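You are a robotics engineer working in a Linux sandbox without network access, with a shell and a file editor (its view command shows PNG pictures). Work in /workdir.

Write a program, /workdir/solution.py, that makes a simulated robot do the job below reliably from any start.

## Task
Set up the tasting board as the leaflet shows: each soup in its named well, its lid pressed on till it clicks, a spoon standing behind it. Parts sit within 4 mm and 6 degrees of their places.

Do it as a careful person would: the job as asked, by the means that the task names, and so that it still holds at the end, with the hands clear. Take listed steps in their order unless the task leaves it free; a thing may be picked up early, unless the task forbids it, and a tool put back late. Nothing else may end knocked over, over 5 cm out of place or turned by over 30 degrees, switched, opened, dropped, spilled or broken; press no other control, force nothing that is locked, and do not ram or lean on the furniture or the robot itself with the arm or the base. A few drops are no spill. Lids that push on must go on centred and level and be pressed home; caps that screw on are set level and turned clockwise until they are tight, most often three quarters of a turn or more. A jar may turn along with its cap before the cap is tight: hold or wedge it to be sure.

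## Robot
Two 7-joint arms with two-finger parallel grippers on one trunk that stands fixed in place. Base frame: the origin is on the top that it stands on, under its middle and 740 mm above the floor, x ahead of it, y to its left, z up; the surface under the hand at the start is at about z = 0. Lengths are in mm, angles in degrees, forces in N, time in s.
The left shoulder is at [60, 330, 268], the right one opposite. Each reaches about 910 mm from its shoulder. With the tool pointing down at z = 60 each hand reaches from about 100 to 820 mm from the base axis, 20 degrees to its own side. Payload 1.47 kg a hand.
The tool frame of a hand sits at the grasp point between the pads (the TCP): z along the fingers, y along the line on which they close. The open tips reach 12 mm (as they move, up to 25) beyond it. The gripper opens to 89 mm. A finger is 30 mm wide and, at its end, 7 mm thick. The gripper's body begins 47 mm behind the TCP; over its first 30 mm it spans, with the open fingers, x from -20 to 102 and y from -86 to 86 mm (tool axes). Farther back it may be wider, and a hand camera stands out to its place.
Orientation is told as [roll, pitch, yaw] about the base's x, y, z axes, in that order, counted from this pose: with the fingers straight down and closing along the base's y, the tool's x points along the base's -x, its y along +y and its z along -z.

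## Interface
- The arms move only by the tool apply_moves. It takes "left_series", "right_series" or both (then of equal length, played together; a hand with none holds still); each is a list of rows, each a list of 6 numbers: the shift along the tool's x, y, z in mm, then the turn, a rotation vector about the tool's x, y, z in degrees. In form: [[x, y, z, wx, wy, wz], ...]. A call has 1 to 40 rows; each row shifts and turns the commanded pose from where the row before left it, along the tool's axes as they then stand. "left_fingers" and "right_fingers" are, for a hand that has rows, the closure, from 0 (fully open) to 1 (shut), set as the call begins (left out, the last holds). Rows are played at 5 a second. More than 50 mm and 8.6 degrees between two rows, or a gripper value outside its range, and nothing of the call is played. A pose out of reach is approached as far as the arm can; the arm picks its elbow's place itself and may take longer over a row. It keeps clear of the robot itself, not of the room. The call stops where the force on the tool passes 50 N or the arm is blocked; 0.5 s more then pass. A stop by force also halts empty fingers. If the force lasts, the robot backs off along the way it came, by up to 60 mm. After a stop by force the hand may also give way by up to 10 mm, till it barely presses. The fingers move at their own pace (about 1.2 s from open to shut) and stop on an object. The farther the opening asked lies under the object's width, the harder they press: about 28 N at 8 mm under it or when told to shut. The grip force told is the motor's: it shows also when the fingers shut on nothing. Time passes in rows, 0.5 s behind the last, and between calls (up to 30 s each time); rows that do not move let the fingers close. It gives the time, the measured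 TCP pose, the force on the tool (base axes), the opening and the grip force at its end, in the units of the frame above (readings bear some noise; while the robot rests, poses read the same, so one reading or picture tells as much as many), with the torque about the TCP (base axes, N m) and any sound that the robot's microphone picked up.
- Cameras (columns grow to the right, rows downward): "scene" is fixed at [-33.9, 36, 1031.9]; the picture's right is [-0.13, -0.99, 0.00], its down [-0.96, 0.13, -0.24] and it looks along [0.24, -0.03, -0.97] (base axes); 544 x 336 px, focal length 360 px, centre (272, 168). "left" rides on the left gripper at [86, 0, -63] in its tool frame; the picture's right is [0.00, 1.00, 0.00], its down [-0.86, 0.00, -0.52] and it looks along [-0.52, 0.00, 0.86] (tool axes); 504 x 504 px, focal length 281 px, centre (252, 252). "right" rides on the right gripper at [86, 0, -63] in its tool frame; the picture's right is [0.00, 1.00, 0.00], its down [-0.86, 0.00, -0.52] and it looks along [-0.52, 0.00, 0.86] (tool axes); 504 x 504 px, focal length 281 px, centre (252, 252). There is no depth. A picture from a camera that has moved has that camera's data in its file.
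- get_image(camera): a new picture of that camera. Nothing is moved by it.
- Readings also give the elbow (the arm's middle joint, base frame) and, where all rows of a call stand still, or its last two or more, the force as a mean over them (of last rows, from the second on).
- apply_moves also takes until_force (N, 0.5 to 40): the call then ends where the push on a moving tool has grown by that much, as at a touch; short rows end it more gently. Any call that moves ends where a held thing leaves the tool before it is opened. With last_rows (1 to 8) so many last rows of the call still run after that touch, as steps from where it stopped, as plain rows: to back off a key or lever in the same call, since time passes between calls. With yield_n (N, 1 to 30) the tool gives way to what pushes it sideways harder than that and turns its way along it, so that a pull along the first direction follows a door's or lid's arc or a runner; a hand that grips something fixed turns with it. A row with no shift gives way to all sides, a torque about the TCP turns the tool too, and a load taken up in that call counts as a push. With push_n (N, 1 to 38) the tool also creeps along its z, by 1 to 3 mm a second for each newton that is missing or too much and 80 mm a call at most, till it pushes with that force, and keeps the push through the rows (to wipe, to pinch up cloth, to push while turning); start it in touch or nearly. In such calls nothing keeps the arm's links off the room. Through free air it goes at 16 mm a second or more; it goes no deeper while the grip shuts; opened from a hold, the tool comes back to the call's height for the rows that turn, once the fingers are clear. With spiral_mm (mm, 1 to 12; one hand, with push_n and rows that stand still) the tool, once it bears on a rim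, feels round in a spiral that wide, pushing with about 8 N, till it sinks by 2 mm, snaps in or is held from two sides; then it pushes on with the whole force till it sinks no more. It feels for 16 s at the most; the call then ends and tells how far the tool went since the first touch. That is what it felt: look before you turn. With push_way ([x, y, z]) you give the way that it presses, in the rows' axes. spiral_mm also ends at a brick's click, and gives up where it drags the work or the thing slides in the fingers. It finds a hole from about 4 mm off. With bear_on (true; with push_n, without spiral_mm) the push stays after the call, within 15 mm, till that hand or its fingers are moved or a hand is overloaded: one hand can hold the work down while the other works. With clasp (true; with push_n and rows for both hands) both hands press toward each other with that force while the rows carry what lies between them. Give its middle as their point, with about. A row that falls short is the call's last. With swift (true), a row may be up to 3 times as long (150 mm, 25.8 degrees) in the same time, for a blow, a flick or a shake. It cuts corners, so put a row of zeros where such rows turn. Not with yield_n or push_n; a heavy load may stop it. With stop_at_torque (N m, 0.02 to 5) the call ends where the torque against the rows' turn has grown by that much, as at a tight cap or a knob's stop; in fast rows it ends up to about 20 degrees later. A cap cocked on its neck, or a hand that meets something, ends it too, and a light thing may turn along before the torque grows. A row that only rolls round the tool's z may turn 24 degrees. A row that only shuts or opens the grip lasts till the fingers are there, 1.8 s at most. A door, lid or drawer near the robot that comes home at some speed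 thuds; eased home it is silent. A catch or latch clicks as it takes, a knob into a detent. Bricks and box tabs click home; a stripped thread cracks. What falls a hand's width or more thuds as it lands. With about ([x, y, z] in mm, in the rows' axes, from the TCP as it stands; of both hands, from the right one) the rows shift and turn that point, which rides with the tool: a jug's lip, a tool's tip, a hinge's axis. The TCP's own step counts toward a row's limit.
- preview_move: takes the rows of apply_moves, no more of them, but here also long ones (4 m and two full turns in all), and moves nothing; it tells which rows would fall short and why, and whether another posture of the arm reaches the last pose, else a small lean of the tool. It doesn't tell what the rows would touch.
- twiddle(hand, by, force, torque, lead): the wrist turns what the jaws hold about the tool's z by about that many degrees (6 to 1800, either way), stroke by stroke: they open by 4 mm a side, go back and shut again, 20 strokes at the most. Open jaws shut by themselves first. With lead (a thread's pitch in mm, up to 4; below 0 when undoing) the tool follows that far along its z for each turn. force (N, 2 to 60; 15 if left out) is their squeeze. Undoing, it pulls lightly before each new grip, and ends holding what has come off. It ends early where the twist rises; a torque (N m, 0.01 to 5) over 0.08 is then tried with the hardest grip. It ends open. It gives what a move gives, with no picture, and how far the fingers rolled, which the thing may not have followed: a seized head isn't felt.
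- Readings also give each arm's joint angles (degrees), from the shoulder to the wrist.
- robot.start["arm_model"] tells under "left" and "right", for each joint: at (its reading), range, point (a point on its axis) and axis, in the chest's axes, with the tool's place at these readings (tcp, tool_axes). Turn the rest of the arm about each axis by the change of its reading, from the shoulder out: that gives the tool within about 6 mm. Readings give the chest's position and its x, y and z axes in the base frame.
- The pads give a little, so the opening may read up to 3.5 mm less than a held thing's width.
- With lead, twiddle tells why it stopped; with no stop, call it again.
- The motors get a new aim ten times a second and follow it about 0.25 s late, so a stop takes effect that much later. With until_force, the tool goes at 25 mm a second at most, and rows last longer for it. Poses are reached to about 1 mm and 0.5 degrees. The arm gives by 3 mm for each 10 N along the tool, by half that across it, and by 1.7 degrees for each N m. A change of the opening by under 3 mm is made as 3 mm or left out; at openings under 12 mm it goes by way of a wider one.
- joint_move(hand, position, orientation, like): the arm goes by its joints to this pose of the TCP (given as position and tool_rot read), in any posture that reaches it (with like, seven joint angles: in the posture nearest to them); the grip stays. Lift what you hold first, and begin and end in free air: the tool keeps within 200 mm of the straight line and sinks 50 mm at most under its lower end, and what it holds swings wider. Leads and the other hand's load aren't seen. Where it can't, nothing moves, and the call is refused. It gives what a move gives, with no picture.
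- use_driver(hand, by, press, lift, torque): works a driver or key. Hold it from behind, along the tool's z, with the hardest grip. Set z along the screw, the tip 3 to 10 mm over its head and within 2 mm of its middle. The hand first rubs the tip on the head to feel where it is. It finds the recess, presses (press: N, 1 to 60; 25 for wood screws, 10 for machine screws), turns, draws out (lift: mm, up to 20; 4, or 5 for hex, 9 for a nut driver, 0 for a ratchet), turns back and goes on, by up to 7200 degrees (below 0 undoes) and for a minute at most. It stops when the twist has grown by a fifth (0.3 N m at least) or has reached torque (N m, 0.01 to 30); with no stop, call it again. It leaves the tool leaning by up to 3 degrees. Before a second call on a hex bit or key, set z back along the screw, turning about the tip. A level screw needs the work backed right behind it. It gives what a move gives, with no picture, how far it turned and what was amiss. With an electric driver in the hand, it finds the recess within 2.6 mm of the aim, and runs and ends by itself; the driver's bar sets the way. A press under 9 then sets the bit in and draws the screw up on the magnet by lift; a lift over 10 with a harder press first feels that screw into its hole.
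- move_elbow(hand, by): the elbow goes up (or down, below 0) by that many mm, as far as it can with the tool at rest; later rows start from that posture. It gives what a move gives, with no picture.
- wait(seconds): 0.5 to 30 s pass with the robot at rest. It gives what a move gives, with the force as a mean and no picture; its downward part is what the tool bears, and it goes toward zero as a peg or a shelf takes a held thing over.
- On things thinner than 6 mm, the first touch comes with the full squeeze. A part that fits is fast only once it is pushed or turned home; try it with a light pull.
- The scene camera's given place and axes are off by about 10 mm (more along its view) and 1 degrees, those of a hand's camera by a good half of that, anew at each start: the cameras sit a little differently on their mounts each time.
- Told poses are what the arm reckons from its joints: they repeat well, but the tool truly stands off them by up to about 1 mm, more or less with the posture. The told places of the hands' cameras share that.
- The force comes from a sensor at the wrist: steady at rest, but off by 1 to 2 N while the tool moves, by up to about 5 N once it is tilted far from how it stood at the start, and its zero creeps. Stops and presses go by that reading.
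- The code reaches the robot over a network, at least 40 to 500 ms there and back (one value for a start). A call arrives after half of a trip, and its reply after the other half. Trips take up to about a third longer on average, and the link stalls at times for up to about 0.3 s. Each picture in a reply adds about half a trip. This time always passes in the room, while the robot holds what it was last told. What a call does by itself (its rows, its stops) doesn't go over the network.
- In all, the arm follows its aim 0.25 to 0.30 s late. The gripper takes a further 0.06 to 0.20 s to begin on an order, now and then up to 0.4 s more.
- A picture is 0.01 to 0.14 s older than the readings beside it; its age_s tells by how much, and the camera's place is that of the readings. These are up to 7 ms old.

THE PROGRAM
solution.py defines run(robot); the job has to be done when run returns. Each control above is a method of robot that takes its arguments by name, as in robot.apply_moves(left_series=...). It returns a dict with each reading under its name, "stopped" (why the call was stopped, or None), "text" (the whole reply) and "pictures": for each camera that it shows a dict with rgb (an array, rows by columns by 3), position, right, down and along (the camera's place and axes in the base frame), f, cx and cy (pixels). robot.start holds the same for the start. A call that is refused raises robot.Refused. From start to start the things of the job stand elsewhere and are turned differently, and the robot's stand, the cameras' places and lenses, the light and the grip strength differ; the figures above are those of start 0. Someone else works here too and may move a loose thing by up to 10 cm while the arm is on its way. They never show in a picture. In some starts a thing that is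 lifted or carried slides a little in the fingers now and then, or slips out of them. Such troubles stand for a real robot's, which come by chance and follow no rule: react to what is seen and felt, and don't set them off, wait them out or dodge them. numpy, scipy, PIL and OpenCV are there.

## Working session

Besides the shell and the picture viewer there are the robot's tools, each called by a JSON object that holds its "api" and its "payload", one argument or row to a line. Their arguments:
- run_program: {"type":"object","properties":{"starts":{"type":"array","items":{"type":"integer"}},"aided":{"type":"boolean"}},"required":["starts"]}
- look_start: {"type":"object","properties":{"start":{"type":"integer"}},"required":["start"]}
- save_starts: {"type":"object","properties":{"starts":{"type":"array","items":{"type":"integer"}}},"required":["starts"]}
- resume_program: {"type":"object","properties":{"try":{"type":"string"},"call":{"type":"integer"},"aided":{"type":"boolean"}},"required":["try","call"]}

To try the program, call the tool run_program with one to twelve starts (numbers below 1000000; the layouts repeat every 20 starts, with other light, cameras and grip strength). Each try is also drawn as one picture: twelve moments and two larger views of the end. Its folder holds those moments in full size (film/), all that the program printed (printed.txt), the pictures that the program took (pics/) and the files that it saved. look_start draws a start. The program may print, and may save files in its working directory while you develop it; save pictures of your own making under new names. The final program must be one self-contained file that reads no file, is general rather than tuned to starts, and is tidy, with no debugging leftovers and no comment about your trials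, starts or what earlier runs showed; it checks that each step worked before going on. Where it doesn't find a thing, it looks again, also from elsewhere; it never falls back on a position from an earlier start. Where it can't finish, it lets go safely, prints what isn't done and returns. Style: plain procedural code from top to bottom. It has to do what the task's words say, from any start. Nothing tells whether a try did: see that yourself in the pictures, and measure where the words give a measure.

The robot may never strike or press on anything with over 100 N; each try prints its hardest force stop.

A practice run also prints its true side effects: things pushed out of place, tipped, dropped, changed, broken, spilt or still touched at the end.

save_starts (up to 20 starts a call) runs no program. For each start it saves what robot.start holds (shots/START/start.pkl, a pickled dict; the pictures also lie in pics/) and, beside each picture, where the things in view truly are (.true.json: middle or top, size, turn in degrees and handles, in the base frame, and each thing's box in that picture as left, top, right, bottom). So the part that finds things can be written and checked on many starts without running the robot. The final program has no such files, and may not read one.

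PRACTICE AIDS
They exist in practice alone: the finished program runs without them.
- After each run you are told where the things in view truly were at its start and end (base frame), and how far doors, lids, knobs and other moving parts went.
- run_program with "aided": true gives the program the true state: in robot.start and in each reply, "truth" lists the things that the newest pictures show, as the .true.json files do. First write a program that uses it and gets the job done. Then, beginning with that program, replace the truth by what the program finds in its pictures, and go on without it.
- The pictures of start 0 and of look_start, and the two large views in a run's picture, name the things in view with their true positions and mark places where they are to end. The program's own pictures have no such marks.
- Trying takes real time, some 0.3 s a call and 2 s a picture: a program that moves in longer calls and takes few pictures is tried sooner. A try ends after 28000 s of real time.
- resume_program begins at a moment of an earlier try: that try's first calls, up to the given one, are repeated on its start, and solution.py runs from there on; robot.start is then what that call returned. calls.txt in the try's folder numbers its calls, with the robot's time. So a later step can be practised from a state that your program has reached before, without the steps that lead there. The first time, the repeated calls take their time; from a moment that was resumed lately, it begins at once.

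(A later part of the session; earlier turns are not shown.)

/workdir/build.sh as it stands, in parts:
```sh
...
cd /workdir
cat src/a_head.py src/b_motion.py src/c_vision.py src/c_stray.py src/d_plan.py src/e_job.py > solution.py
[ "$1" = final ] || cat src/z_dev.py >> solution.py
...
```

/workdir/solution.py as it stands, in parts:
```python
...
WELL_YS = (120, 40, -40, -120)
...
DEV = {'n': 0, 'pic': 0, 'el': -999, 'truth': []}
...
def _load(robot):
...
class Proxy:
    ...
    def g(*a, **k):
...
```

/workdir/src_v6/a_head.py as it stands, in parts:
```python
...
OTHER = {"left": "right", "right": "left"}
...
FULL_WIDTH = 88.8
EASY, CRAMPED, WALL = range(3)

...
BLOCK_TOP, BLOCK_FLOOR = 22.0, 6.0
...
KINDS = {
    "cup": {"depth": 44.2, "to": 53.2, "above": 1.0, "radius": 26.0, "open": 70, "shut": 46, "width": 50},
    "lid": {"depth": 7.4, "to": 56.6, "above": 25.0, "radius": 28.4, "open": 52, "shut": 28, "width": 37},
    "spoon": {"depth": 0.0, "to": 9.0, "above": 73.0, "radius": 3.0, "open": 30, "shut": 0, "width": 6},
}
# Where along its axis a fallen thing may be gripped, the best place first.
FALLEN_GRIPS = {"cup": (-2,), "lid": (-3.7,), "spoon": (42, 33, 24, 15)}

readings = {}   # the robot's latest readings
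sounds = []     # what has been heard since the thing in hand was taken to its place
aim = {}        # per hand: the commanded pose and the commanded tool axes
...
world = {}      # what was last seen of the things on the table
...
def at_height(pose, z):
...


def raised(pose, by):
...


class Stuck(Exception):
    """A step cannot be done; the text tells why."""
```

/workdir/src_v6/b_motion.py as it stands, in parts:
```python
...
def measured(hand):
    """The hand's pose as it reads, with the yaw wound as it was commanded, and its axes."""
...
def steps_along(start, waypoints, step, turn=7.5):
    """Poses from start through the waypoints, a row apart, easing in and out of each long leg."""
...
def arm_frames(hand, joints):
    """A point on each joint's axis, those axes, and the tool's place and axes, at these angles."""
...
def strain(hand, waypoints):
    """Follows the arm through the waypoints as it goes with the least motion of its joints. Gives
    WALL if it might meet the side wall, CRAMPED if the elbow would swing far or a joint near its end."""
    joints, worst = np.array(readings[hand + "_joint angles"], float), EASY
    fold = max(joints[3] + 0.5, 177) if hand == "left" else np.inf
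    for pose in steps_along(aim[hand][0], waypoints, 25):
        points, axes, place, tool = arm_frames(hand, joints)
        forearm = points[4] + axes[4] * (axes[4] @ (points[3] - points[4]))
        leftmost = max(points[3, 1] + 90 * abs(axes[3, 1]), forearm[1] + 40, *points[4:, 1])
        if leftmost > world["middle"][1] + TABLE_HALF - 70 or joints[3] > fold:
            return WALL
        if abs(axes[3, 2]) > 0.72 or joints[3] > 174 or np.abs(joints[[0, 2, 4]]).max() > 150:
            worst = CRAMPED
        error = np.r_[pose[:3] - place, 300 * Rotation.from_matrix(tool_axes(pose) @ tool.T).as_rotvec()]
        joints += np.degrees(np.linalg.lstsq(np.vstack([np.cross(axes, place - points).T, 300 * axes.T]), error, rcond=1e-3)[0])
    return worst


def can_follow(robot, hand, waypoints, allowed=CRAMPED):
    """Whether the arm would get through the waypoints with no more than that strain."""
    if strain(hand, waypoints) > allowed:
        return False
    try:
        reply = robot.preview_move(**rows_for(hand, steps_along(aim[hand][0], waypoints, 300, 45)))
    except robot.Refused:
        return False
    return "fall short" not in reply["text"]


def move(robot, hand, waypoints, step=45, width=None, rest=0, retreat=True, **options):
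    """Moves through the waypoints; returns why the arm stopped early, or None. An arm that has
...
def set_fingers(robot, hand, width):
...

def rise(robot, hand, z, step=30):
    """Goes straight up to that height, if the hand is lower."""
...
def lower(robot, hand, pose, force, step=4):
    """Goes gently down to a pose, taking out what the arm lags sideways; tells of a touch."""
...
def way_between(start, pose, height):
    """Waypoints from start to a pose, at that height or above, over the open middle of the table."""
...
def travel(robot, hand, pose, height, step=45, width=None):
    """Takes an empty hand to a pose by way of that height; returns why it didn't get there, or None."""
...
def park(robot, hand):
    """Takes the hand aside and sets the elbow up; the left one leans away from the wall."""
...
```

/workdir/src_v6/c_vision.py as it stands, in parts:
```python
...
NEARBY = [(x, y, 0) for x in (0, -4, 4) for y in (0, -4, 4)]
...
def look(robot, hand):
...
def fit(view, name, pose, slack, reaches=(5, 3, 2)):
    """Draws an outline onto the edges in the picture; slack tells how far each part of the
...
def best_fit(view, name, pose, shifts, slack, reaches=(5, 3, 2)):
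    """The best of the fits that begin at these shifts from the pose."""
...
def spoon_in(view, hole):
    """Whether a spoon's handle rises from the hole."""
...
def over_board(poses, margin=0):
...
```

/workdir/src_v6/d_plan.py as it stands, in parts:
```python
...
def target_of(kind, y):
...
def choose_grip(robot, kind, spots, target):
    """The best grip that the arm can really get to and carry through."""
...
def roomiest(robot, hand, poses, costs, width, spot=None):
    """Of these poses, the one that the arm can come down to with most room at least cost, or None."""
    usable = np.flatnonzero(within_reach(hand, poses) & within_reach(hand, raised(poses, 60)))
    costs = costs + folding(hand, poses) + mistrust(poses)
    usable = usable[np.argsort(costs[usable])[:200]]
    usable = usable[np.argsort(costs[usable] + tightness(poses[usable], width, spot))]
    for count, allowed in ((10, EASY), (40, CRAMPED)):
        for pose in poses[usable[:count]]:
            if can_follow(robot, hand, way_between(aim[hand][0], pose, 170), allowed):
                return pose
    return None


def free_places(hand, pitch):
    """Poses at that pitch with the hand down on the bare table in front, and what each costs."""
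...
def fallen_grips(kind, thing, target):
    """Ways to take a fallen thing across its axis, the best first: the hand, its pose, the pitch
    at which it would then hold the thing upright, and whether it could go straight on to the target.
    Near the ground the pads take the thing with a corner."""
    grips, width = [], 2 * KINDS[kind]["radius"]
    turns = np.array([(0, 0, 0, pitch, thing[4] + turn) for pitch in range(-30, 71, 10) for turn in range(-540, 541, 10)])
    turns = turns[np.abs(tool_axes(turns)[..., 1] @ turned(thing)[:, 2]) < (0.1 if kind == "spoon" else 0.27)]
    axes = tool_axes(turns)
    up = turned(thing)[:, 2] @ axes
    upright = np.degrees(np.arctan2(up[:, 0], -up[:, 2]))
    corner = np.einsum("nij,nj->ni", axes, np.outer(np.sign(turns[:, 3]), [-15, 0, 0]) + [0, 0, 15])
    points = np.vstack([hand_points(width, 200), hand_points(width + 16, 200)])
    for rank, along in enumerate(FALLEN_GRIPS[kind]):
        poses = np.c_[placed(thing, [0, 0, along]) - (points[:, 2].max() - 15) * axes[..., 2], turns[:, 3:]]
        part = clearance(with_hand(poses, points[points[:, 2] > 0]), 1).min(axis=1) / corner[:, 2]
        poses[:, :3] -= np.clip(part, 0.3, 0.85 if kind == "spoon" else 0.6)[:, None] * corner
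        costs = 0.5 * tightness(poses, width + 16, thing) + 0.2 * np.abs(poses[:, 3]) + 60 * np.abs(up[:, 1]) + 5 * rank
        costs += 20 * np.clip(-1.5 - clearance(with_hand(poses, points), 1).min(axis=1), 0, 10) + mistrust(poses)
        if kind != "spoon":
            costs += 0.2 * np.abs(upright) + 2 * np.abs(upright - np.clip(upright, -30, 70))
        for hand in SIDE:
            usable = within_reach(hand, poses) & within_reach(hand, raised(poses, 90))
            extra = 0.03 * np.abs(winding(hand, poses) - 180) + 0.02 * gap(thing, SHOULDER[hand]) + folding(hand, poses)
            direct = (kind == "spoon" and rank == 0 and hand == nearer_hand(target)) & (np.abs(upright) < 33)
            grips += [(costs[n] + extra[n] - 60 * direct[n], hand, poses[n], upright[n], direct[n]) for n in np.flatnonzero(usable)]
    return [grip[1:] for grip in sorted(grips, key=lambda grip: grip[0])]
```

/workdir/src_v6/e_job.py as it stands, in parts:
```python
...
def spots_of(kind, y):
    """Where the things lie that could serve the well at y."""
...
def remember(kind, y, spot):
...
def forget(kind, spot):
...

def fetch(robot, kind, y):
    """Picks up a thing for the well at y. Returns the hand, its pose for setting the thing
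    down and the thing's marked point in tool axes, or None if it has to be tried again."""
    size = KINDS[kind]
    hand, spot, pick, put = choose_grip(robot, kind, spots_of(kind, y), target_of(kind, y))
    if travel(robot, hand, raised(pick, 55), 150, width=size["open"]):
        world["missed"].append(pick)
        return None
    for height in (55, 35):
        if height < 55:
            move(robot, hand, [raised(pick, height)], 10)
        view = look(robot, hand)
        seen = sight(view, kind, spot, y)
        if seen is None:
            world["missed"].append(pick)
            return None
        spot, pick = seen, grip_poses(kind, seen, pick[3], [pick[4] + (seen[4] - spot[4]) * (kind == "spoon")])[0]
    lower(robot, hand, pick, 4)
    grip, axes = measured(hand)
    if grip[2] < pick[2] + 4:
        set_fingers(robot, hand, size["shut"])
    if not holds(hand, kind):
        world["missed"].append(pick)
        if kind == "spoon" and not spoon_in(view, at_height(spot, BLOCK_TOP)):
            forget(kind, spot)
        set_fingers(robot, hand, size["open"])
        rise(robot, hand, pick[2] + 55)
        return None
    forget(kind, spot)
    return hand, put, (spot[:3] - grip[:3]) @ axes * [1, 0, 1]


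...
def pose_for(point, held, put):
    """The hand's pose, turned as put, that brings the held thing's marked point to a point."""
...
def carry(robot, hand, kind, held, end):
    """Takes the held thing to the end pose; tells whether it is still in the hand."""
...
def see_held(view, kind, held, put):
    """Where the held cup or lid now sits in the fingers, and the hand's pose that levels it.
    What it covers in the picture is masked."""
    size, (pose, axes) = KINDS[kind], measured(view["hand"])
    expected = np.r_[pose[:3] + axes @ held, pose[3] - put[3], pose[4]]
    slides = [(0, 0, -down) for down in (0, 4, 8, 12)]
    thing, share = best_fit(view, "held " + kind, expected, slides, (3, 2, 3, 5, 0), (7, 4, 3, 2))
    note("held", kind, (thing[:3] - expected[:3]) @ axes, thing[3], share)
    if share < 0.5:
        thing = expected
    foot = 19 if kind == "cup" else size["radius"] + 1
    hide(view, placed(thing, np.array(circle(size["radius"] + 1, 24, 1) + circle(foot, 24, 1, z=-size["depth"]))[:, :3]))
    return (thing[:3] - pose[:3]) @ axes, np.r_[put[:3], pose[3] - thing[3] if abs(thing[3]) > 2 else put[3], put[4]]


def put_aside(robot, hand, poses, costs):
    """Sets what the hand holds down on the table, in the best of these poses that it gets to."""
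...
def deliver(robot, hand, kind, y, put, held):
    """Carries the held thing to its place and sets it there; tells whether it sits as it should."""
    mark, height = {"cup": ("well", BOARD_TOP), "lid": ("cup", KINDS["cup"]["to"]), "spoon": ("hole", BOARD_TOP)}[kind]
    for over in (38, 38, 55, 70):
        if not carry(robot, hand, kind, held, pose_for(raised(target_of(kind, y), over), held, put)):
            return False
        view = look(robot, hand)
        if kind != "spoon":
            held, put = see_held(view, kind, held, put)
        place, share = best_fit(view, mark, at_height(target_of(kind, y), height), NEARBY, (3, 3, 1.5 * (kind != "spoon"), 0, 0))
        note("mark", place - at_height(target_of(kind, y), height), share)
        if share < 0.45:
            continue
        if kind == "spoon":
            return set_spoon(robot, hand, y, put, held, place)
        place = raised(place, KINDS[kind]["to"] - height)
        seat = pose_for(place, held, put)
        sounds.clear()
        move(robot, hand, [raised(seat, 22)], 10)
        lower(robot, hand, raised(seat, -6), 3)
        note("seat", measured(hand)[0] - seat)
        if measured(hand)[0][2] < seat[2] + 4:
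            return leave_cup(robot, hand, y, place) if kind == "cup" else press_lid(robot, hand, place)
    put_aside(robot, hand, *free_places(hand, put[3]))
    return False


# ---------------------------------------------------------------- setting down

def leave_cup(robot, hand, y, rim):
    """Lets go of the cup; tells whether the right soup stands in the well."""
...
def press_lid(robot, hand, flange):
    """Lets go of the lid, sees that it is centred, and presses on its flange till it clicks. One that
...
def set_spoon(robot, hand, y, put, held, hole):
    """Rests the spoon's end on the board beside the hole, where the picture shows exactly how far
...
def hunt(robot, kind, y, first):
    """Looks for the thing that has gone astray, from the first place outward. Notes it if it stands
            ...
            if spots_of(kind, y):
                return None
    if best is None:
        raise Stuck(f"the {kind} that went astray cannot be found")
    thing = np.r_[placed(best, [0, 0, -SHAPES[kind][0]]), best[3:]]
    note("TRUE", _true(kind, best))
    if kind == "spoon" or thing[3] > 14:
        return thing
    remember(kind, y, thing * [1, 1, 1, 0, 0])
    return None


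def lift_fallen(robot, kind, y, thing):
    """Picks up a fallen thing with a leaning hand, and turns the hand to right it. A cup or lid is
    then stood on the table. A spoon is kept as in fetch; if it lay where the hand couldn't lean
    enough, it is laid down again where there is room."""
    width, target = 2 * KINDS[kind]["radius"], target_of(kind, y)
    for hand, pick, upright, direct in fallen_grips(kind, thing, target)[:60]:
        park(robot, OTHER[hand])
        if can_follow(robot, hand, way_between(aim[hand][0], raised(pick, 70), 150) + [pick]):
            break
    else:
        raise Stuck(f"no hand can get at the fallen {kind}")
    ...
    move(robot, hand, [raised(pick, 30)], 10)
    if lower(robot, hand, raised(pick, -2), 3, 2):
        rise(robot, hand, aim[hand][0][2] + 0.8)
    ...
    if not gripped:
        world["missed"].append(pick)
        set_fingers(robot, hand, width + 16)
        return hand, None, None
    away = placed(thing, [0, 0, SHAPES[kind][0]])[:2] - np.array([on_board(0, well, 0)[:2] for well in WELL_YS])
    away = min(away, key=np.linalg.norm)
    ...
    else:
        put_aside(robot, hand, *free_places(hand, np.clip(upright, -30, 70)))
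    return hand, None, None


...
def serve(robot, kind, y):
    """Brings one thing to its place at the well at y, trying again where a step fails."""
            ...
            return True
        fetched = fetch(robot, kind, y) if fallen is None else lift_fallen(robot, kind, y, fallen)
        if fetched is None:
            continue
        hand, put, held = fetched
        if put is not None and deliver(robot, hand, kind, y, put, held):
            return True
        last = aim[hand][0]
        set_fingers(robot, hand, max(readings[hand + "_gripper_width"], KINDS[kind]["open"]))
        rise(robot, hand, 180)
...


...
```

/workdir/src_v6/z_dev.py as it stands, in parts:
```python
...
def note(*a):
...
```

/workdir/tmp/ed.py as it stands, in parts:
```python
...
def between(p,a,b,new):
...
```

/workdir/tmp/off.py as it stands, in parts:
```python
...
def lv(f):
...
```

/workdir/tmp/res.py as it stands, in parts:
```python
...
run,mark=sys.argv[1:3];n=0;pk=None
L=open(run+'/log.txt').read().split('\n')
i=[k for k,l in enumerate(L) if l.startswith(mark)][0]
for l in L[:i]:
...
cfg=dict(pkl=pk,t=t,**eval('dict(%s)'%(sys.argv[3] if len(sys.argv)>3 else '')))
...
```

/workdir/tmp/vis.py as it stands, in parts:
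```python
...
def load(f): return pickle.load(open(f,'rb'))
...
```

```bash
cd /workdir/tmp; cat > fl2.py <<'E'
from off import *
import re
readings.update(pickle.load(open('/workdir/shots/0/start.pkl','rb')))
rows=[]
for r in sorted(glob.glob('/workdir/runs/03[0-9]_start*')+glob.glob('/workdir/runs/04*_start*')):
    try: L=open(r+'/log.txt').read().split('\n')
    except Exception: continue
    for l in L:
        m=re.match(r'(\d+) ([lr]) apply.* q (\[[^\]]*\])',l)
        if not m: continue
        h='left' if m[2]=='l' else 'right';q=np.array(eval(m[3]),float)
        points,axes,place,tool=arm_frames(h,q)
        fore=points[4]+axes[4]*(axes[4]@(points[3]-points[4]))
        P=np.array([points[3],fore,(fore+points[4])/2,points[4],points[6]])
        d=np.hypot(P[:,0]-15,P[:,1])
        rows.append((d.min(),r[14:],m[1],h,d.round(),P[d.argmin()].round(),re.findall(r'the \w+ \w+ leant on something, up to \d+',l),P.round().tolist()))
rows.sort(key=lambda r:r[0])
seen={}
for r in rows:
    if r[0]<135 and seen.setdefault(r[1],0)<2: seen[r[1]]+=1; print(*r[1:-1])
print([ (t,sum(r[0]<t for r in rows)) for t in (90,100,110,120,130,140,160)],len(rows))
for r in rows:
    if r[-2] and r[1][:9] in('043_start','030_start') and r[2] in ('461','468','273','74','77'): print(*r[1:])
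E
python3 fl2.py | cut -c1-260; sed -n '/== lift_fallen/,+8p' ../runs/030_start4/log.txt | head -0
```

```text
042_start42 333 left [ 76.  10. 101. 208. 145.] [  6.   2. 367.] []
042_start42 334 left [ 76.  10. 101. 208. 145.] [  6.   2. 367.] []
040_start35 822 left [192. 167.  12. 167. 243.] [ 22.  10. 465.] []
034_start10 179 left [165. 122.  14. 148. 198.] [ 28.  -5. 400.] []
040_start35 674 left [185. 153.  15. 168. 244.] [ 28.   6. 444.] []
035_start10 331 left [153. 108.  15. 138. 223.] [ 26. -10. 378.] []
034_start10 180 left [161. 118.  16. 150. 200.] [ 29.  -8. 393.] []
030_start7 253 left [ 55.  17. 168. 338. 262.] [ 11. -17. 401.] []
037_start0 782 left [ 54.  18. 141. 285. 383.] [ -1.  -9. 410.] []
037_start0 787 left [ 79.  20. 162. 323. 425.] [ 27.  16. 463.] []
031_start15 154 right [140.  71.  20.  92. 166.] [ 34.   6. 376.] []
030_start7 254 left [ 55.  20. 163. 333. 258.] [  5. -18. 395.] []
035_start10 428 right [ 81.  21. 173. 329. 422.] [ 32. -11. 461.] []
042_start44 143 right [ 74.  21. 192. 362. 287.] [ 32.  12. 398.] []
031_start15 147 right [152.  82.  23.  82. 157.] [ 37.  -6. 385.] []
042_start44 144 right [ 73.  25. 195. 365. 289.] [ 34.  15. 393.] []
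030_start5 99 left [ 93.  36. 166. 311. 377.] [ 42.  24. 483.] []
030_start5 100 left [ 93.  36. 166. 311. 377.] [ 42.  24. 483.] []
043_start52 818 right [104.  48. 161. 305. 379.] [ 44. -38. 503.] []
043_start52 820 right [104.  48. 161. 305. 379.] [ 44. -38. 503.] []
032_start0 273 left [110.  48. 162. 329. 406.] [-16.  37. 462.] []
032_start0 127 left [ 72.  49. 220. 390. 466.] [ 57.  25. 455.] []
040_start36 133 left [ 99.  53. 211. 378. 453.] [ 39.  47. 494.] []
042_start40 98 left [ 96.  53. 209. 371. 392.] [ 68.  -1. 422.] []
042_start40 102 left [101.  53. 206. 372. 394.] [ 68.   8. 440.] []
043_start48 256 left [190. 133.  56. 152. 223.] [ 41.  50. 383.] []
043_start48 257 left [190. 133.  56. 152. 223.] [ 41.  50. 383.] []
040_start36 135 left [ 96.  71. 233. 396. 472.] [ 75.  38. 487.] []
033_start0 278 left [132.  72. 170. 330. 405.] [-19.  64. 495.] []
036_start13 23 left [139.  74. 159. 316. 391.] [-32.  57. 471.] []
040_start33 22 left [139.  74. 159. 316. 391.] [-32.  57. 471.] []
043_start53 22 left [143.  78. 157. 314. 389.] [-36.  59. 471.] []
043_start53 124 left [133.  80. 189. 350. 424.] [-33.  64. 464.] []
037_start19 96 left [129.  83. 172. 295. 362.] [ 74.  58. 525.] []
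037_start19 97 left [129.  83. 172. 295. 364.] [ 74.  58. 525.] []
038_start0 124 right [144.  86. 135. 252. 325.] [ 42. -82. 546.] []
038_start0 125 right [144.  86. 135. 252. 325.] [ 42. -82. 546.] []
042_start39 96 left [130.  86. 178. 301. 369.] [ 78.  59. 525.] []
042_start39 97 left [130.  86. 178. 301. 369.] [ 78.  59. 525.] []
043_start46 170 right [242. 175. 100.  89. 130.] [103. -17. 297.] []
042_start43 364 right [139.  92. 171. 296. 369.] [ 69. -74. 541.] []
042_start43 365 right [139.  92. 171. 296. 369.] [ 69. -74. 541.] []
043_start46 164 right [282. 223. 120.  92. 131.] [105. -18. 355.] []
037_start14 149 left [132.  94. 208. 336. 411.] [ 83.  65. 523.] []
037_start14 150 left [132.  94. 208. 336. 411.] [ 83.  65. 523.] []
030_start4 155 left [131.  96. 230. 379. 432.] [ 95.  53. 518.] []
030_start2 124 left [150.  96. 170. 280. 353.] [ 59.  86. 542.] []
030_start2 125 left [150.  96. 170. 280. 353.] [ 59.  86. 542.] []
030_start4 151 left [126.  97. 235. 381. 435.] [103.  39. 500.] []
036_start13 243 left [131.  98. 248. 408. 483.] [112.  17. 458.] []
040_start33 207 left [138. 103. 251. 413. 488.] [114.  26. 470.] []
038_start9 34 left [229. 164. 107. 177. 243.] [ 41. 104. 400.] []
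038_start9 35 left [229. 164. 107. 177. 243.] [ 41. 104. 400.] []
033_start0 140 left [245. 196. 109. 175. 241.] [ 74.  92. 509.] []
043_start49 35 left [228. 162. 110. 178. 243.] [ 45. 106. 403.] []
043_start49 36 left [228. 162. 112. 182. 247.] [ 48. 107. 406.] []
030_start8 82 left [212. 157. 123. 114. 165.] [129.   6. 241.] []
030_start8 83 left [240. 183. 130. 114. 171.] [129.   6. 281.] []
043_start50 365 right [159. 115. 203. 337. 409.] [  72. -100.  563.] []
040_start32 172 right [411. 353. 243. 149. 117.] [104. -75. 239.] []
043_start50 369 right [149. 117. 214. 344. 416.] [108. -70. 535.] []
040_start32 177 right [343. 272. 206. 150. 117.] [106. -73. 184.] []
036_start12 23 left [225. 168. 124. 234. 302.] [ 58. 117. 442.] []
040_start30 38 left [307. 244. 156. 126. 157.] [ 96.  97. 292.] []
040_start30 39 left [307. 244. 156. 126. 157.] [ 96.  97. 292.] []
037_start10 35 left [339. 282. 174. 128. 158.] [ 97.  98. 328.] []
037_start10 38 left [306. 242. 157. 129. 160.] [ 99.  98. 295.] []
038_start3 71 left [286. 217. 153. 129. 143.] [116.  81. 299.] []
038_start3 70 left [294. 227. 156. 132. 146.] [118.  82. 309.] []
[(90, np.int64(365)), (100, np.int64(462)), (110, np.int64(564)), (120, np.int64(705)), (130, np.int64(871)), (140, np.int64(1069)), (160, np.int64(1427))] 18663
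030_start7 273 right [347. 351. 237. 143. 176.] [  95. -118.   69.] ['the right forearm leant on something, up to 51'] [[309.0, -183.0, 339.0], [343.0, -123.0, 305.0], [219.0, -121.0, 187.0], [95.0, -118.0, 69.0], [187.0, -38.0, 87.0]]
043_start52 468 left [144. 188. 309. 442. 496.] [137.  77. 405.] ['the left forearm leant on something, up to 23'] [[137.0, 77.0, 405.0], [200.0, 33.0, 413.0], [289.0, 142.0, 316.0], [379.0, 251.0, 219.0], [346.0, 369.0, 230.0]]
043_start52 461 left [156. 207. 318. 452. 500.] [161.  54. 316.] ['the left forearm leant on something, up to 33'] [[161.0, 54.0, 316.0], [222.0, 8.0, 303.0], [303.0, 134.0, 222.0], [385.0, 261.0, 140.0], [344.0, 377.0, 142.0]]
030_start4 74 right [501. 516. 378. 243. 200.] [201. -73. 104.] ['the right forearm leant on something, up to 23'] [[346.0, -375.0, 337.0], [402.0, -341.0, 296.0], [283.0, -266.0, 197.0], [165.0, -191.0, 99.0], [201.0, -73.0, 104.0]]
030_start4 77 right [507. 511. 385. 260. 202.] [204. -71. 233.] ['the right forearm leant on something, up to 4'] [[276.0, -435.0, 445.0], [341.0, -394.0, 438.0], [266.0, -292.0, 322.0], [191.0, -190.0, 207.0], [204.0, -71.0, 233.0]]
```

```bash
cd /workdir/tmp; cat > fl3.py <<'E'
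from off import *
import re
readings.update(pickle.load(open('/workdir/shots/0/start.pkl','rb')))
print(readings['arm_model']['left']['range'])
rows=[]
for r in sorted(glob.glob('/workdir/runs/03[0-9]_start*')+glob.glob('/workdir/runs/04*_start*')):
    try: L=open(r+'/log.txt').read().split('\n')
    except Exception: continue
    for l in L:
        m=re.match(r'(\d+) ([lr]) apply.* q (\[[^\]]*\])',l)
        if not m: continue
        q=np.array(eval(m[3]))
        rows.append((q[5],r[14:],m[1],m[2],q.tolist(),re.findall(r'the \w+ \w+ leant on something, up to \d+',l)))
rows.sort(key=lambda r:r[0])
seen={}
for r in rows:
    if r[0]<3 and seen.setdefault(r[1],0)<3: seen[r[1]]+=1; print(*r[1:])
print([ (t,int(sum(r[0]<t for r in rows))) for t in (-20,-15,-10,-5,0,5,10,20)],len(rows))
seen={}
for r in rows:
    if r[-1] and seen.setdefault(r[1],0)<2: seen[r[1]]+=1; print('L',*r[1:])
E
python3 fl3.py | cut -c1-200
```

```text
[[-175.0, 175.0], [-116.0, 118.0], [-175.0, 175.0], [-3.0, 181.0], [-175.0, 175.0], [-95.0, 178.0], [-175.0, 175.0]]
042_start44 149 r [67, 75, -70, 24, -114, -96, 95] []
030_start7 253 l [110, 71, -101, 106, -111, -95, 175] []
030_start7 283 r [22, 70, 95, 88, 109, -95, -175] []
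030_start7 284 r [21, 70, 95, 88, 109, -95, -175] []
042_start44 142 r [98, 69, -87, 69, -110, -95, 175] []
042_start44 144 r [99, 70, -89, 72, -109, -95, 175] []
043_start52 476 l [-78, 74, 112, 130, 116, -95, -176] []
043_start52 477 l [-77, 73, 114, 129, 118, -95, -175] []
036_start7 308 l [20, 60, 48, 157, 6, -82, -43] []
036_start7 305 l [20, 63, 44, 154, 2, -81, -44] []
036_start7 306 l [20, 63, 44, 154, 2, -81, -44] []
042_start42 331 l [-66, -55, 142, 157, 1, -80, 36] []
042_start42 332 l [-68, -57, 144, 156, 2, -80, 35] []
042_start42 333 l [-68, -56, 144, 156, 2, -80, 35] []
043_start52 469 l [-138, -13, 175, 103, 175, -67, -55] []
030_start4 74 r [-16, 69, 42, 160, -51, -41, -59] ['the right forearm leant on something, up to 23']
030_start4 75 r [-16, 69, 42, 160, -51, -41, -59] ['the right forearm leant on something, up to 5']
030_start4 76 r [-16, 69, 42, 160, -51, -41, -59] []
[(-20, 78), (-15, 86), (-10, 86), (-5, 87), (0, 87), (5, 88), (10, 132), (20, 190)] 18663
L 030_start7 273 r [24, 68, 38, 150, -7, -91, -42] ['the right forearm leant on something, up to 51']
L 030_start4 74 r [-16, 69, 42, 160, -51, -41, -59] ['the right forearm leant on something, up to 23']
L 030_start4 75 r [-16, 69, 42, 160, -51, -41, -59] ['the right forearm leant on something, up to 5']
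L 043_start52 468 l [-96, -59, 108, 142, 146, -27, -52] ['the left forearm leant on something, up to 23']
L 043_start52 465 l [-101, -74, 118, 138, 164, -21, -56] ['the left forearm leant on something, up to 27']
L 031_start15 118 l [54, -43, 6, 181, -42, 17, 68] ['the left forearm leant on something, up to 65']
L 031_start15 119 l [54, -43, 6, 181, -42, 18, 69] ['the left forearm leant on something, up to 34']
L 037_start0 750 l [-68, 17, 17, 160, 84, 66, -176] ['the left forearm leant on something, up to 18']
L 037_start0 751 l [-68, 17, 16, 160, 84, 66, -176] ['the left forearm leant on something, up to 15']
L 030_start2 57 l [61, -62, -21, 181, -17, 68, 31] ['the left forearm leant on something, up to 221']
L 030_start2 55 l [56, -63, -14, 180, -10, 70, 25] ['the left forearm leant on something, up to 278']
```

```bash
cd /workdir; python3 - <<'E'
import sys; sys.path.insert(0,'tmp'); from ed import *
between('e_job.py','    slides = [(0, 0, -down)','    foot = 19','''    fits = [fit(view, "held " + kind, raised(expected, -down), (3, 2, 3, 5, 0), (7, 4, 3, 2)) for down in (0, 4, 8, 12)]
    fits = [(share - np.abs(thing - expected) @ [0, 0, 0.005, 0.02, 0], thing) for thing, share in fits if share > 0.5]
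    thing = max(fits, key=lambda pair: pair[0])[1] if fits else expected
    note("held", kind, (thing[:3] - expected[:3]) @ axes, thing[3], max([pair[0] for pair in fits] + [0]))
''')
between('e_job.py','    for over in (38, 38, 55, 70):','    put_aside(robot, hand, *free_places(hand, put[3]))\n    return False\n\n\n# ---------------------------------------------------------------- setting down','''    for over in (38, 50, 64, 44):
        if not carry(robot, hand, kind, held, pose_for(raised(target_of(kind, y), over), held, put)):
            return False
        view = look(robot, hand)
        sits, level = (held, put) if kind == "spoon" else see_held(view, kind, held, put)
        place, share = best_fit(view, mark, at_height(target_of(kind, y), height), NEARBY, (3, 3, 1.5 * (kind != "spoon"), 0, 0))
        note("mark", place - at_height(target_of(kind, y), height), share)
        if share < 0.45:
            continue
        if kind == "spoon":
            return set_spoon(robot, hand, y, put, held, place)
        place = raised(place, KINDS[kind]["to"] - height)
        seat = pose_for(place, sits, level)
        sounds.clear()
        move(robot, hand, [raised(seat, 22)], 10)
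        touched = lower(robot, hand, raised(seat, -6), 3)
        note("seat", measured(hand)[0] - seat, touched)
        if touched and measured(hand)[0][2] < seat[2] + 4:
            return leave_cup(robot, hand, y, place) if kind == "cup" else press_lid(robot, hand, place)
        rise(robot, hand, seat[2] + 22, 10)
''')
# a thing over the board that cannot be taken is looked for again
sub('e_job.py','''    """Picks up a thing for the well at y. Returns the hand, its pose for setting the thing
    down and the thing's marked point in tool axes, or None if it has to be tried again."""
    size = KINDS[kind]
    hand, spot, pick, put = choose_grip(robot, kind, spots_of(kind, y), target_of(kind, y))
    if travel(robot, hand, raised(pick, 55), 150, width=size["open"]):
        world["missed"].append(pick)
        return None
''','''    """Picks up a thing for the well at y. Returns the hand, its pose for setting the thing down
    and the thing's marked point in tool axes; the last two are None if it has got nothing."""
    size = KINDS[kind]
    hand, spot, pick, put = choose_grip(robot, kind, spots_of(kind, y), target_of(kind, y))
    if travel(robot, hand, raised(pick, 55), 150, width=size["open"]):
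        return missed(hand, pick)
''')
sub('e_job.py','''        if seen is None:
            world["missed"].append(pick)
            return None
        spot, pick''','''        if seen is None:
            return missed(hand, pick)
        spot, pick''')
sub('e_job.py','''        world["missed"].append(pick)
        if kind == "spoon" and not spoon_in(view, at_height(spot, BLOCK_TOP)):
            forget(kind, spot)
        set_fingers(robot, hand, size["open"])
        rise(robot, hand, pick[2] + 55)
        return None
''','''        if kind == "spoon" and not spoon_in(view, at_height(spot, BLOCK_TOP)):
            forget(kind, spot)
        set_fingers(robot, hand, size["open"])
        rise(robot, hand, pick[2] + 55)
        return missed(hand, pick)
''')
sub('e_job.py','''def fetch(robot, kind, y):''','''def missed(hand, pick):
    """Notes that a grip has failed, and gives what an empty hand brings back."""
    world["missed"].append(pick)
    return hand, None, None


def fetch(robot, kind, y):''')
sub('e_job.py','''        fetched = fetch(robot, kind, y) if fallen is None else lift_fallen(robot, kind, y, fallen)
        if fetched is None:
            continue
        hand, put, held = fetched
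        if put is not None and deliver(robot, hand, kind, y, put, held):
            return True
        last = aim[hand][0]
''','''        hand, put, held = fetch(robot, kind, y) if fallen is None else lift_fallen(robot, kind, y, fallen)
        if put is not None and deliver(robot, hand, kind, y, put, held):
            return True
        last = aim[hand][0]
        if put is None and fallen is None and not over_board(last):
            continue
''')
sub('e_job.py','remember(kind, y, thing * [1, 1, 1, 0, 0])','remember(kind, y, thing * [1, 1, 1, thing[3] > 5, 1])')
between('e_job.py','    for hand, pick, upright, direct in fallen_grips(kind, thing, target)[:60]:','    if lower(robot, hand, raised(pick, -2), 3, 2):','''    hand, pick, upright, direct = choose_fallen_grip(robot, kind, thing, target)
    note("fallen grip", hand, pick, upright)
    if travel(robot, hand, raised(pick, 70), 150, width=width + 16) or move(robot, hand, [raised(pick, 30)], 10):
        return missed(hand, pick)
''')
sub('e_job.py','''        world["missed"].append(pick)
        set_fingers(robot, hand, width + 16)
        return hand, None, None
''','''        set_fingers(robot, hand, width + 16)
        return missed(hand, pick)
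''')
sub('e_job.py','np.clip(upright, -30, 70)))','np.clip(upright, *PUT_PITCHES[kind])))')
sub('d_plan.py','np.clip(upright, -30, 70))','np.clip(upright, *PUT_PITCHES[kind]))')
sub('a_head.py','''"spoon": (42, 33, 24, 15)}
''','''"spoon": (42, 33, 24, 15)}
# How far the hand may lean to set a righted thing down. A lid may drop the last bit.
PUT_PITCHES = {"cup": (-30, 70), "lid": (-60, 70)}
''')
sub('a_head.py','EASY, CRAMPED, WALL = range(3)','EASY, CRAMPED, BENT_BACK, BLOCKED = range(4)\nTRIALS = ((10, EASY), (40, CRAMPED), (60, BENT_BACK))   # how many of the best ways are tried at each strain')
s=open('src/b_motion.py').read().replace('== WALL','== BLOCKED').replace('return WALL','return BLOCKED'); open('src/b_motion.py','w').write(s)
sub('b_motion.py','''Gives
    WALL if it might meet the side wall, CRAMPED if the elbow would swing far or a joint near its end."""''','''Gives
    BLOCKED if it might meet the side wall or the table, BENT_BACK if the wrist would bend the wrong
    way, CRAMPED if the elbow would swing far or a joint near its end."""''')
sub('b_motion.py','''or joints[3] > fold:
            return BLOCKED
        if abs(axes[3, 2]) > 0.72 or joints[3] > 174 or np.abs(joints[[0, 2, 4]]).max() > 150:
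            worst = CRAMPED
''','''or joints[3] > fold or points[4, 2] < floor:
            return BLOCKED
        cramped = abs(axes[3, 2]) > 0.72 or joints[3] > 174 or np.abs(joints[[0, 2, 4]]).max() > 150
        worst = max(worst, CRAMPED * cramped, BENT_BACK * (joints[5] < 0))
''')
sub('b_motion.py','''    for pose in steps_along(aim[hand][0], waypoints, 25):
        points, axes, place, tool''','''    floor = min(arm_frames(hand, joints)[0][4, 2] - 1, 80)
    for pose in steps_along(aim[hand][0], waypoints, 25):
        points, axes, place, tool''')
sub('b_motion.py','def can_follow(robot, hand, waypoints, allowed=CRAMPED):','def can_follow(robot, hand, waypoints, allowed=BENT_BACK):')
sub('d_plan.py','for count, allowed in ((10, EASY), (40, CRAMPED)):','for count, allowed in TRIALS:')
s=open('src/d_plan.py').read().rstrip('\n')+'''


def choose_fallen_grip(robot, kind, thing, target):
    """The best grip on a fallen thing that the arm can really get to."""
    grips = fallen_grips(kind, thing, target)
    for count, allowed in TRIALS[1:]:
        for hand, pick, upright, direct in grips[:count]:
            park(robot, OTHER[hand])
            if can_follow(robot, hand, way_between(aim[hand][0], raised(pick, 70), 150) + [pick], allowed):
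                return hand, pick, upright, direct
    raise Stuck(f"no hand can get at the fallen {kind}")


'''
open('src/d_plan.py','w').write(s)
E
grep -n "WALL" src/[a-e]*.py; ./build.sh; cd tmp; cat > t52.py <<'E'
from off import *
for f in ('r243','r245'):
    v=lv(f'/workdir/runs/043_start52/{f}.pkl')
    for sp in ([367.8,139.3,58.4,0,0],[367.8,139.3,58.4,11.5,71.6]):
        print(f,*best_fit(v,'lid',np.array(sp),NEARBY,(3,3,1.5,0,0)))
E
python3 t52.py
```

```text
1530 solution.py
r243 [367.18 135.4   58.68   0.     0.  ] 0.5625
r243 [367.68 139.05  58.96  11.5   71.6 ] 0.9375
r245 [367.22 134.24  57.99   0.     0.  ] 0.5208333333333334
r245 [367.98 138.93  58.71  11.5   71.6 ] 0.9166666666666666
```

```bash
cd /workdir; python3 - <<'E'
import sys; sys.path.insert(0,'tmp'); from ed import *
sub('e_job.py','''        last = aim[hand][0]
        if put is None and fallen is None and not over_board(last):
            continue
''','''        if put is None and fallen is None:
            if not over_board(world["missed"][-1]):
                continue
            forget(kind, world["missed"][-1])
        last = aim[hand][0]
''')
s=open('tmp/res.py').read()
s=s.replace("if l.startswith(mark)][0]","if l.startswith(mark.split('#')[0])][int((mark+'#0').split('#')[1])]")
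open('tmp/res.py','w').write(s)
E
cat > tmp/x7.py <<'E'


def _recover(robot, kind, y, hand):
    fallen = hunt(robot, kind, y, aim[hand][0])
    for _ in range(6):
        if fallen is None: return True
        hand, put, held = lift_fallen(robot, kind, y, fallen)
        last = aim[hand][0]
        set_fingers(robot, hand, max(readings[hand + "_gripper_width"], KINDS[kind]["open"])); rise(robot, hand, 180)
        fallen = hunt(robot, kind, y, last)
def _exp(robot):
    _load(robot); cfg = DEV['cfg']
    if 'flip' not in cfg:
        _recover(robot, 'lid', 40, cfg['hand'])
        serve(robot, 'lid', 40)
        return
    rng = np.random.default_rng(cfg['flip'])
    for y in WELL_YS:
        lid = world['lids'][rng.integers(len(world['lids']))]
        forget('lid', lid)
        grips = [g for g in fallen_grips('lid', lid, target_of('lid', y)) if g[1][3] >= 60]
        for hand, pick, _, _ in grips[:60]:
            park(robot, OTHER[hand])
            if can_follow(robot, hand, way_between(aim[hand][0], raised(pick, 70), 150) + [pick], CRAMPED): break
        else:
            world['lids'].append(lid); note('NO FLIP'); continue
        travel(robot, hand, raised(pick, 70), 150, width=73); move(robot, hand, [raised(pick, 30)], 10); lower(robot, hand, raised(pick, -2), 3, 2)
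        set_fingers(robot, hand, 48); rise(robot, hand, 100)
        poses, costs = free_places(hand, -50)
        put_aside(robot, hand, poses, costs + rng.uniform(0, 60, len(costs))); rise(robot, hand, 180)
        note('FLIPPED'); note('RECOVERED', _recover(robot, 'lid', y, hand))
_run = _exp
E
python3 tmp/res.py runs/043_start52 "== hunt lid 40#0" "hand='right'"; python3 tmp/res.py runs/043_start52 "== hunt lid 40#1" "hand='right'"; python3 tmp/res.py runs/043_start52 "== hunt lid 40#5" "hand='left'"; python3 tmp/res.py runs/043_start45 "== serve lid 120" "flip=1";  python3 tmp/res.py runs/042_start40 "== serve lid 120" "flip=2"; ./build.sh && cat tmp/x7.py >> solution.py
```

```text
043_start52 222 {'pkl': '/workdir/runs/043_start52/r224.pkl', 't': 366.8, 'hand': 'right'}
043_start52 271 {'pkl': '/workdir/runs/043_start52/r273.pkl', 't': 441.7, 'hand': 'right'}
043_start52 403 {'pkl': '/workdir/runs/043_start52/l407.pkl', 't': 730.7, 'hand': 'left'}
043_start45 99 {'pkl': '/workdir/runs/043_start45/r104.pkl', 't': 184.7, 'flip': 1}
042_start40 103 {'pkl': '/workdir/runs/042_start40/r108.pkl', 't': 154.4, 'flip': 2}
1532 solution.py
```

{"api": "resume_program", "payload": {
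  "try": "043_start52",
  "call": 222,
  "aided": true
}}

```text
start 52: the program ran to its end; ended at 485 s after 79 calls; force stops 0; side effects: none; picture: runs/044_start52/film.png
truly, at the start (base frame, mm): tomato soup sample middle [132.0, 205.0, 23.0], turned -31.0 degrees; split pea soup sample middle [299.0, 397.0, 23.0], turned 158.0 degrees; corn soup sample middle [254.0, 312.0, 23.0], turned -38.0 degrees; black bean soup sample middle [258.0, 87.0, 23.0], turned 11.0 degrees; tasting spoon middle [450.0, -154.0, 52.0], turned -74.0 degrees; tasting spoon middle [462.0, -197.0, 52.0], turned -74.0 degrees; tasting spoon middle [474.0, -239.0, 52.0], turned -74.0 degrees; tasting spoon middle [486.0, -281.0, 52.0], turned -74.0 degrees; dome lid middle [142.0, -123.0, 9.0], turned 61.0 degrees; dome lid middle [209.0, -260.0, 9.0], turned 48.0 degrees; dome lid middle [367.0, -137.0, 9.0], turned 78.0 degrees; dome lid middle [344.0, -235.0, 9.0], turned 78.0 degrees; leaflet middle [562.0, 128.0, 133.0], turned -85.0 degrees; tasting board middle [369.0, 92.0, 12.0], turned -90.0 degrees; spoon block middle [468.0, -218.0, 11.0], turned -74.0 degrees; spoon carton middle [677.0, -268.0, 58.0], turned -91.0 degrees
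truly, at the end (base frame, mm): tomato soup sample middle [368.0, 213.0, 32.0], turned -106.0 degrees; split pea soup sample middle [368.0, 133.0, 32.0], turned -148.0 degrees; corn soup sample middle [369.0, 52.0, 32.0], turned -68.0 degrees; black bean soup sample middle [368.0, -28.0, 32.0], turned 36.0 degrees; tasting spoon middle [450.0, -154.0, 52.0], turned -74.0 degrees; tasting spoon middle [462.0, -197.0, 52.0], turned -74.0 degrees; tasting spoon middle [474.0, -239.0, 52.0], turned -74.0 degrees; dome lid middle [368.0, 133.0, 57.0], turned 108.0 degrees; dome lid middle [209.0, -260.0, 9.0], turned 48.0 degrees; dome lid middle [367.0, -137.0, 9.0], turned 78.0 degrees; dome lid middle [368.0, 213.0, 57.0], turned 79.0 degrees; tasting board middle [369.0, 92.0, 12.0], turned -90.0 degrees; leaflet middle [562.0, 128.0, 133.0], turned -85.0 degrees; spoon block middle [468.0, -218.0, 11.0], turned -74.0 degrees; napkin carton middle [683.0, 392.0, 58.0], turned -92.0 degrees; napkin carton middle [677.0, 512.0, 58.0], turned -92.0 degrees
elbow 156 done 5 {}
```

{"api": "resume_program", "payload": {
  "try": "043_start52",
  "call": 271,
  "aided": true
}}

```text
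start 52: the program ran to its end; ended at 1224 s after 463 calls; force stops 0; side effects: none; picture: runs/045_start52/film.png
truly, at the start (base frame, mm): tomato soup sample middle [132.0, 205.0, 23.0], turned -31.0 degrees; split pea soup sample middle [299.0, 397.0, 23.0], turned 158.0 degrees; corn soup sample middle [254.0, 312.0, 23.0], turned -38.0 degrees; black bean soup sample middle [258.0, 87.0, 23.0], turned 11.0 degrees; tasting spoon middle [450.0, -154.0, 52.0], turned -74.0 degrees; tasting spoon middle [462.0, -197.0, 52.0], turned -74.0 degrees; tasting spoon middle [474.0, -239.0, 52.0], turned -74.0 degrees; tasting spoon middle [486.0, -281.0, 52.0], turned -74.0 degrees; dome lid middle [142.0, -123.0, 9.0], turned 61.0 degrees; dome lid middle [209.0, -260.0, 9.0], turned 48.0 degrees; dome lid middle [367.0, -137.0, 9.0], turned 78.0 degrees; dome lid middle [344.0, -235.0, 9.0], turned 78.0 degrees; leaflet middle [562.0, 128.0, 133.0], turned -85.0 degrees; tasting board middle [369.0, 92.0, 12.0], turned -90.0 degrees; spoon block middle [468.0, -218.0, 11.0], turned -74.0 degrees; spoon carton middle [677.0, -268.0, 58.0], turned -91.0 degrees
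truly, at the end (base frame, mm): tomato soup sample middle [368.0, 213.0, 32.0], turned -106.0 degrees; split pea soup sample middle [368.0, 132.0, 32.0], turned -148.0 degrees; corn soup sample middle [368.0, 52.0, 32.0], turned -68.0 degrees; black bean soup sample middle [368.0, -28.0, 32.0], turned 36.0 degrees; dome lid middle [370.0, 140.0, 60.0], turned 120.0 degrees; dome lid middle [209.0, -260.0, 9.0], turned 48.0 degrees; dome lid middle [205.0, 112.0, 9.0], turned 70.0 degrees; dome lid middle [368.0, 213.0, 57.0], turned 79.0 degrees; tasting board middle [369.0, 92.0, 12.0], turned -90.0 degrees; leaflet middle [562.0, 128.0, 133.0], turned -85.0 degrees; napkin carton middle [677.0, 512.0, 58.0], turned -92.0 degrees; spoon block middle [468.0, -218.0, 11.0], turned -74.0 degrees; napkin carton middle [677.0, 452.0, 58.0], turned -88.0 degrees; napkin carton middle [683.0, 572.0, 58.0], turned -88.0 degrees; napkin carton middle [683.0, 392.0, 58.0], turned -92.0 degrees; napkin carton middle [677.0, 632.0, 58.0], turned -92.0 degrees
 ~~~~^^^^^^^^^^^^^^
  File "solution.py", line 1547, in _exp
    serve(robot, 'lid', 40)
    ~~~~~^^^^^^^^^^^^^^^^^^
  File "solution.py", line 1521, in g
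    t0 = time.process_time(); r = f(*a, **k)
                                  ~^^^^^^^^^
  File "solution.py", line 1423, in serve
    raise Stuck(f"the {kind} would not go into its place")
<run_path>.Stuck: the lid would not go into its place

elbow 161 done 5 {}
```

{"api": "resume_program", "payload": {
  "try": "043_start45",
  "call": 99,
  "aided": true
}}

```text
start 45: the program ran to its end; ended at 2404 s after 901 calls; force stops 0; side effects: pressed on wallx+ with the arm or base; picture: runs/046_start45/film.png
truly, at the start (base frame, mm): tomato soup sample middle [268.0, 285.0, 23.0], turned 123.0 degrees; split pea soup sample middle [447.0, 307.0, 23.0], turned 159.0 degrees; corn soup sample middle [422.0, 444.0, 23.0], turned 9.0 degrees; black bean soup sample middle [280.0, 382.0, 23.0], turned -34.0 degrees; tasting spoon middle [428.0, -200.0, 52.0], turned -84.0 degrees; tasting spoon middle [433.0, -243.0, 52.0], turned -84.0 degrees; tasting spoon middle [438.0, -287.0, 52.0], turned -84.0 degrees; tasting spoon middle [443.0, -331.0, 52.0], turned -84.0 degrees; dome lid middle [233.0, -108.0, 9.0], turned 77.0 degrees; dome lid middle [180.0, -285.0, 9.0], turned 76.0 degrees; dome lid middle [342.0, -205.0, 9.0], turned 116.0 degrees; dome lid middle [321.0, -307.0, 9.0], turned 72.0 degrees; spoon block middle [435.0, -265.0, 11.0], turned -84.0 degrees; tasting board middle [369.0, 42.0, 12.0], turned -90.0 degrees; leaflet middle [611.0, 27.0, 133.0], turned -94.0 degrees; spoon carton middle [683.0, -258.0, 58.0], turned -88.0 degrees
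truly, at the end (base frame, mm): tomato soup sample middle [368.0, 162.0, 32.0], turned -176.0 degrees; split pea soup sample middle [368.0, 83.0, 32.0], turned 160.0 degrees; corn soup sample middle [368.0, 3.0, 32.0], turned 8.0 degrees; black bean soup sample middle [368.0, -77.0, 32.0], turned -56.0 degrees; tasting spoon middle [428.0, -200.0, 52.0], turned -84.0 degrees; tasting spoon middle [433.0, -243.0, 52.0], turned -84.0 degrees; tasting spoon middle [438.0, -287.0, 52.0], turned -84.0 degrees; tasting spoon middle [437.0, -327.0, 51.0], turned -84.0 degrees; dome lid middle [233.0, -108.0, 9.0], turned 77.0 degrees; dome lid middle [272.0, 304.0, 9.0], turned -8.0 degrees; dome lid middle [167.0, 337.0, 9.0], turned -63.0 degrees; dome lid middle [322.0, -387.0, 9.0], turned -63.0 degrees; spoon block middle [435.0, -265.0, 11.0], turned -84.0 degrees; spoon carton middle [677.0, -318.0, 58.0], turned -91.0 degrees; spoon carton middle [677.0, -378.0, 58.0], turned -89.0 degrees; spoon carton middle [683.0, -258.0, 58.0], turned -88.0 degrees
                                                                        ~~~~^^^^^^^^^^^^^^^^^^^^^^^^^^^^^^^
  File "solution.py", line 207, in move
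    reply = robot.apply_moves(**rows_for(hand, part), **options)
  File "solution.py", line 1500, in call
    if DEV['n'] > 900: raise SystemError('too many calls')
                       ^^^^^^^^^^^^^^^^^^^^^^^^^^^^^^^^^^^
SystemError: too many calls

elbow 505 done 4 {}
```

```bash
cd /workdir; for r in 045_start52 046_start45; do echo == $r; grep -E "fallen grip|TRUE|FLIP|RECOV|leant|STUCK|== put_aside|thud" runs/$r/log.txt | sed -E 's/^ *# //; s/array//g; s/ +/ /g' | cut -c1-235 | head -$([ $r = 045_start52 ] && echo 9 || echo 75); done
```

```text
== 045_start52
TRUE [(([ 1.9, -0.6, 1. ]), 0)]
== put_aside right
TRUE [(([ 2.1, -0.9, 1.2]), 0)]
== put_aside right
TRUE [(([ 1.8, -0.4, 1.5]), 0)]
TRUE [(([ 1.8, -1. , 0.6]), 0)]
== put_aside right
TRUE [(([ 1.7, -0.4, 1. ]), 0)]
== put_aside right
== 046_start45
== put_aside right
FLIPPED
TRUE [(([-0.2, -0.1, -1.7]), 180)]
fallen grip right [ 321.4 -376.2 22.4 70. -258. ] -109.67
== put_aside right
TRUE [(([-0.3, 0.9, 1.7]), 0)]
RECOVERED True
78 l apply {'left_fingers': 0.18} [348.4, 446.1, 328.8] [-0.1, -0.4, 90.3] F [-0.4, 0.0, 0.4] w 63.6 q [50, -55, -43, 127, -35, 98, -73] t 359.3 ['the left forearm leant on something, up to 64 N', 'hardest press of base, trunk or arm s
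80 l apply [296.7, 210.9, 204.9] [0.5, 30.2, 99.4] F [-0.3, 0.1, 0.3] w 63.6 q [47, -68, -42, 168, -15, 56, -52] t 368.4 ['the left forearm leant on something, up to 132 N', 'hardest press of base, trunk or arm so far: 127 N', 'stopped
82 l apply {'until_force': 3} [305.2, 249.3, 227.0] [0.3, 25.8, 98.1] F [-0.9, -0.9, 1.7] w 63.6 q [48, -69, -43, 161, -19, 67, -52] t 372.8 ['the left forearm leant on something, up to 563 N', 'hardest press of base, trunk or arm so f
== put_aside left
FLIPPED
89 l apply [304.0, 247.1, 263.9] [-0.4, 26.4, 97.0] F [-0.4, -0.1, 0.3] w 69.7 q [50, -70, -39, 156, -16, 71, -51] t 390.8 ['the left forearm leant on something, up to 4 N', 'hardest press of base, trunk or arm so far: 560 N']
90 l joint [350.2, 445.3, 330.1] [0.2, 0.1, 90.0] F [-0.4, 0.0, 0.3] w 69.7 q [-40, -34, 14, 130, 7, 84, -120] t 393.6 ['the left forearm leant on something, up to 6 N', 'hardest press of base, trunk or arm so far: 560 N']
TRUE [(([-0.2, -0.7, 0.8]), 0)]
RECOVERED True
== put_aside right
FLIPPED
TRUE [(([-0.1, 0.6, -2.4]), 180)]
fallen grip left [ 336.2 -294.3 23.1 70. 123.6] -109.23
190 l apply {'left_fingers': 0.18} [349.9, 446.2, 329.4] [-0.3, -0.2, 90.7] F [-0.1, -0.2, 0.2] w 88.8 q [52, -57, -44, 127, -36, 99, -71] t 638.3 ['the left forearm leant on something, up to 75 N', 'hardest press of base, trunk or arm
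191 l apply [349.0, 445.8, 331.1] [-0.3, -0.2, 89.9] F [-0.1, 0.3, 0.2] w 88.8 q [52, -57, -43, 127, -36, 99, -72] t 639.4 ['the left forearm leant on something, up to 9 N', 'hardest press of base, trunk or arm so far: 560 N']
TRUE [(([-0.2, 0.4, -2.2]), 180)]
fallen grip right [ 338.5 -294.6 24.4 60. -248.9] -119.42
== put_aside right
TRUE [(([-282.3, 8.5, -16.6]), 0)]
fallen grip right [ 515.2 -117.1 37.3 40. -13.4] -54.95
TRUE [(([-122.6, -62.9, -5.2]), 0)]
fallen grip right [ 444.2 -325.8 26.2 -30. -264.8] -44.95
TRUE [(([-94.4, -43.8, -35.6]), 0)]
fallen grip right [329.8 -64.2 57. 50. 0.3] -69.07
TRUE [(([-115.9, -63.8, -10.1]), 0)]
fallen grip right [ 432.1 -328.4 30.5 70. -145. ] -92.05
TRUE [(([-94.6, -43.4, -35.5]), 0)]
RECOVERED None
== put_aside right
FLIPPED
TRUE [(([-0.4, 1.1, -2.6]), 180)]
fallen grip right [ 227.8 -308.8 23.3 70. -315.7] -111.27
== put_aside right
TRUE [(([-123.4, -62.9, -5.6]), 0)]
fallen grip right [ 444. -328.3 23.9 10. -282.6] -8.18
 note('FLIPPED'); note('RECOVERED', _recover(robot, 'lid', y, hand))
```

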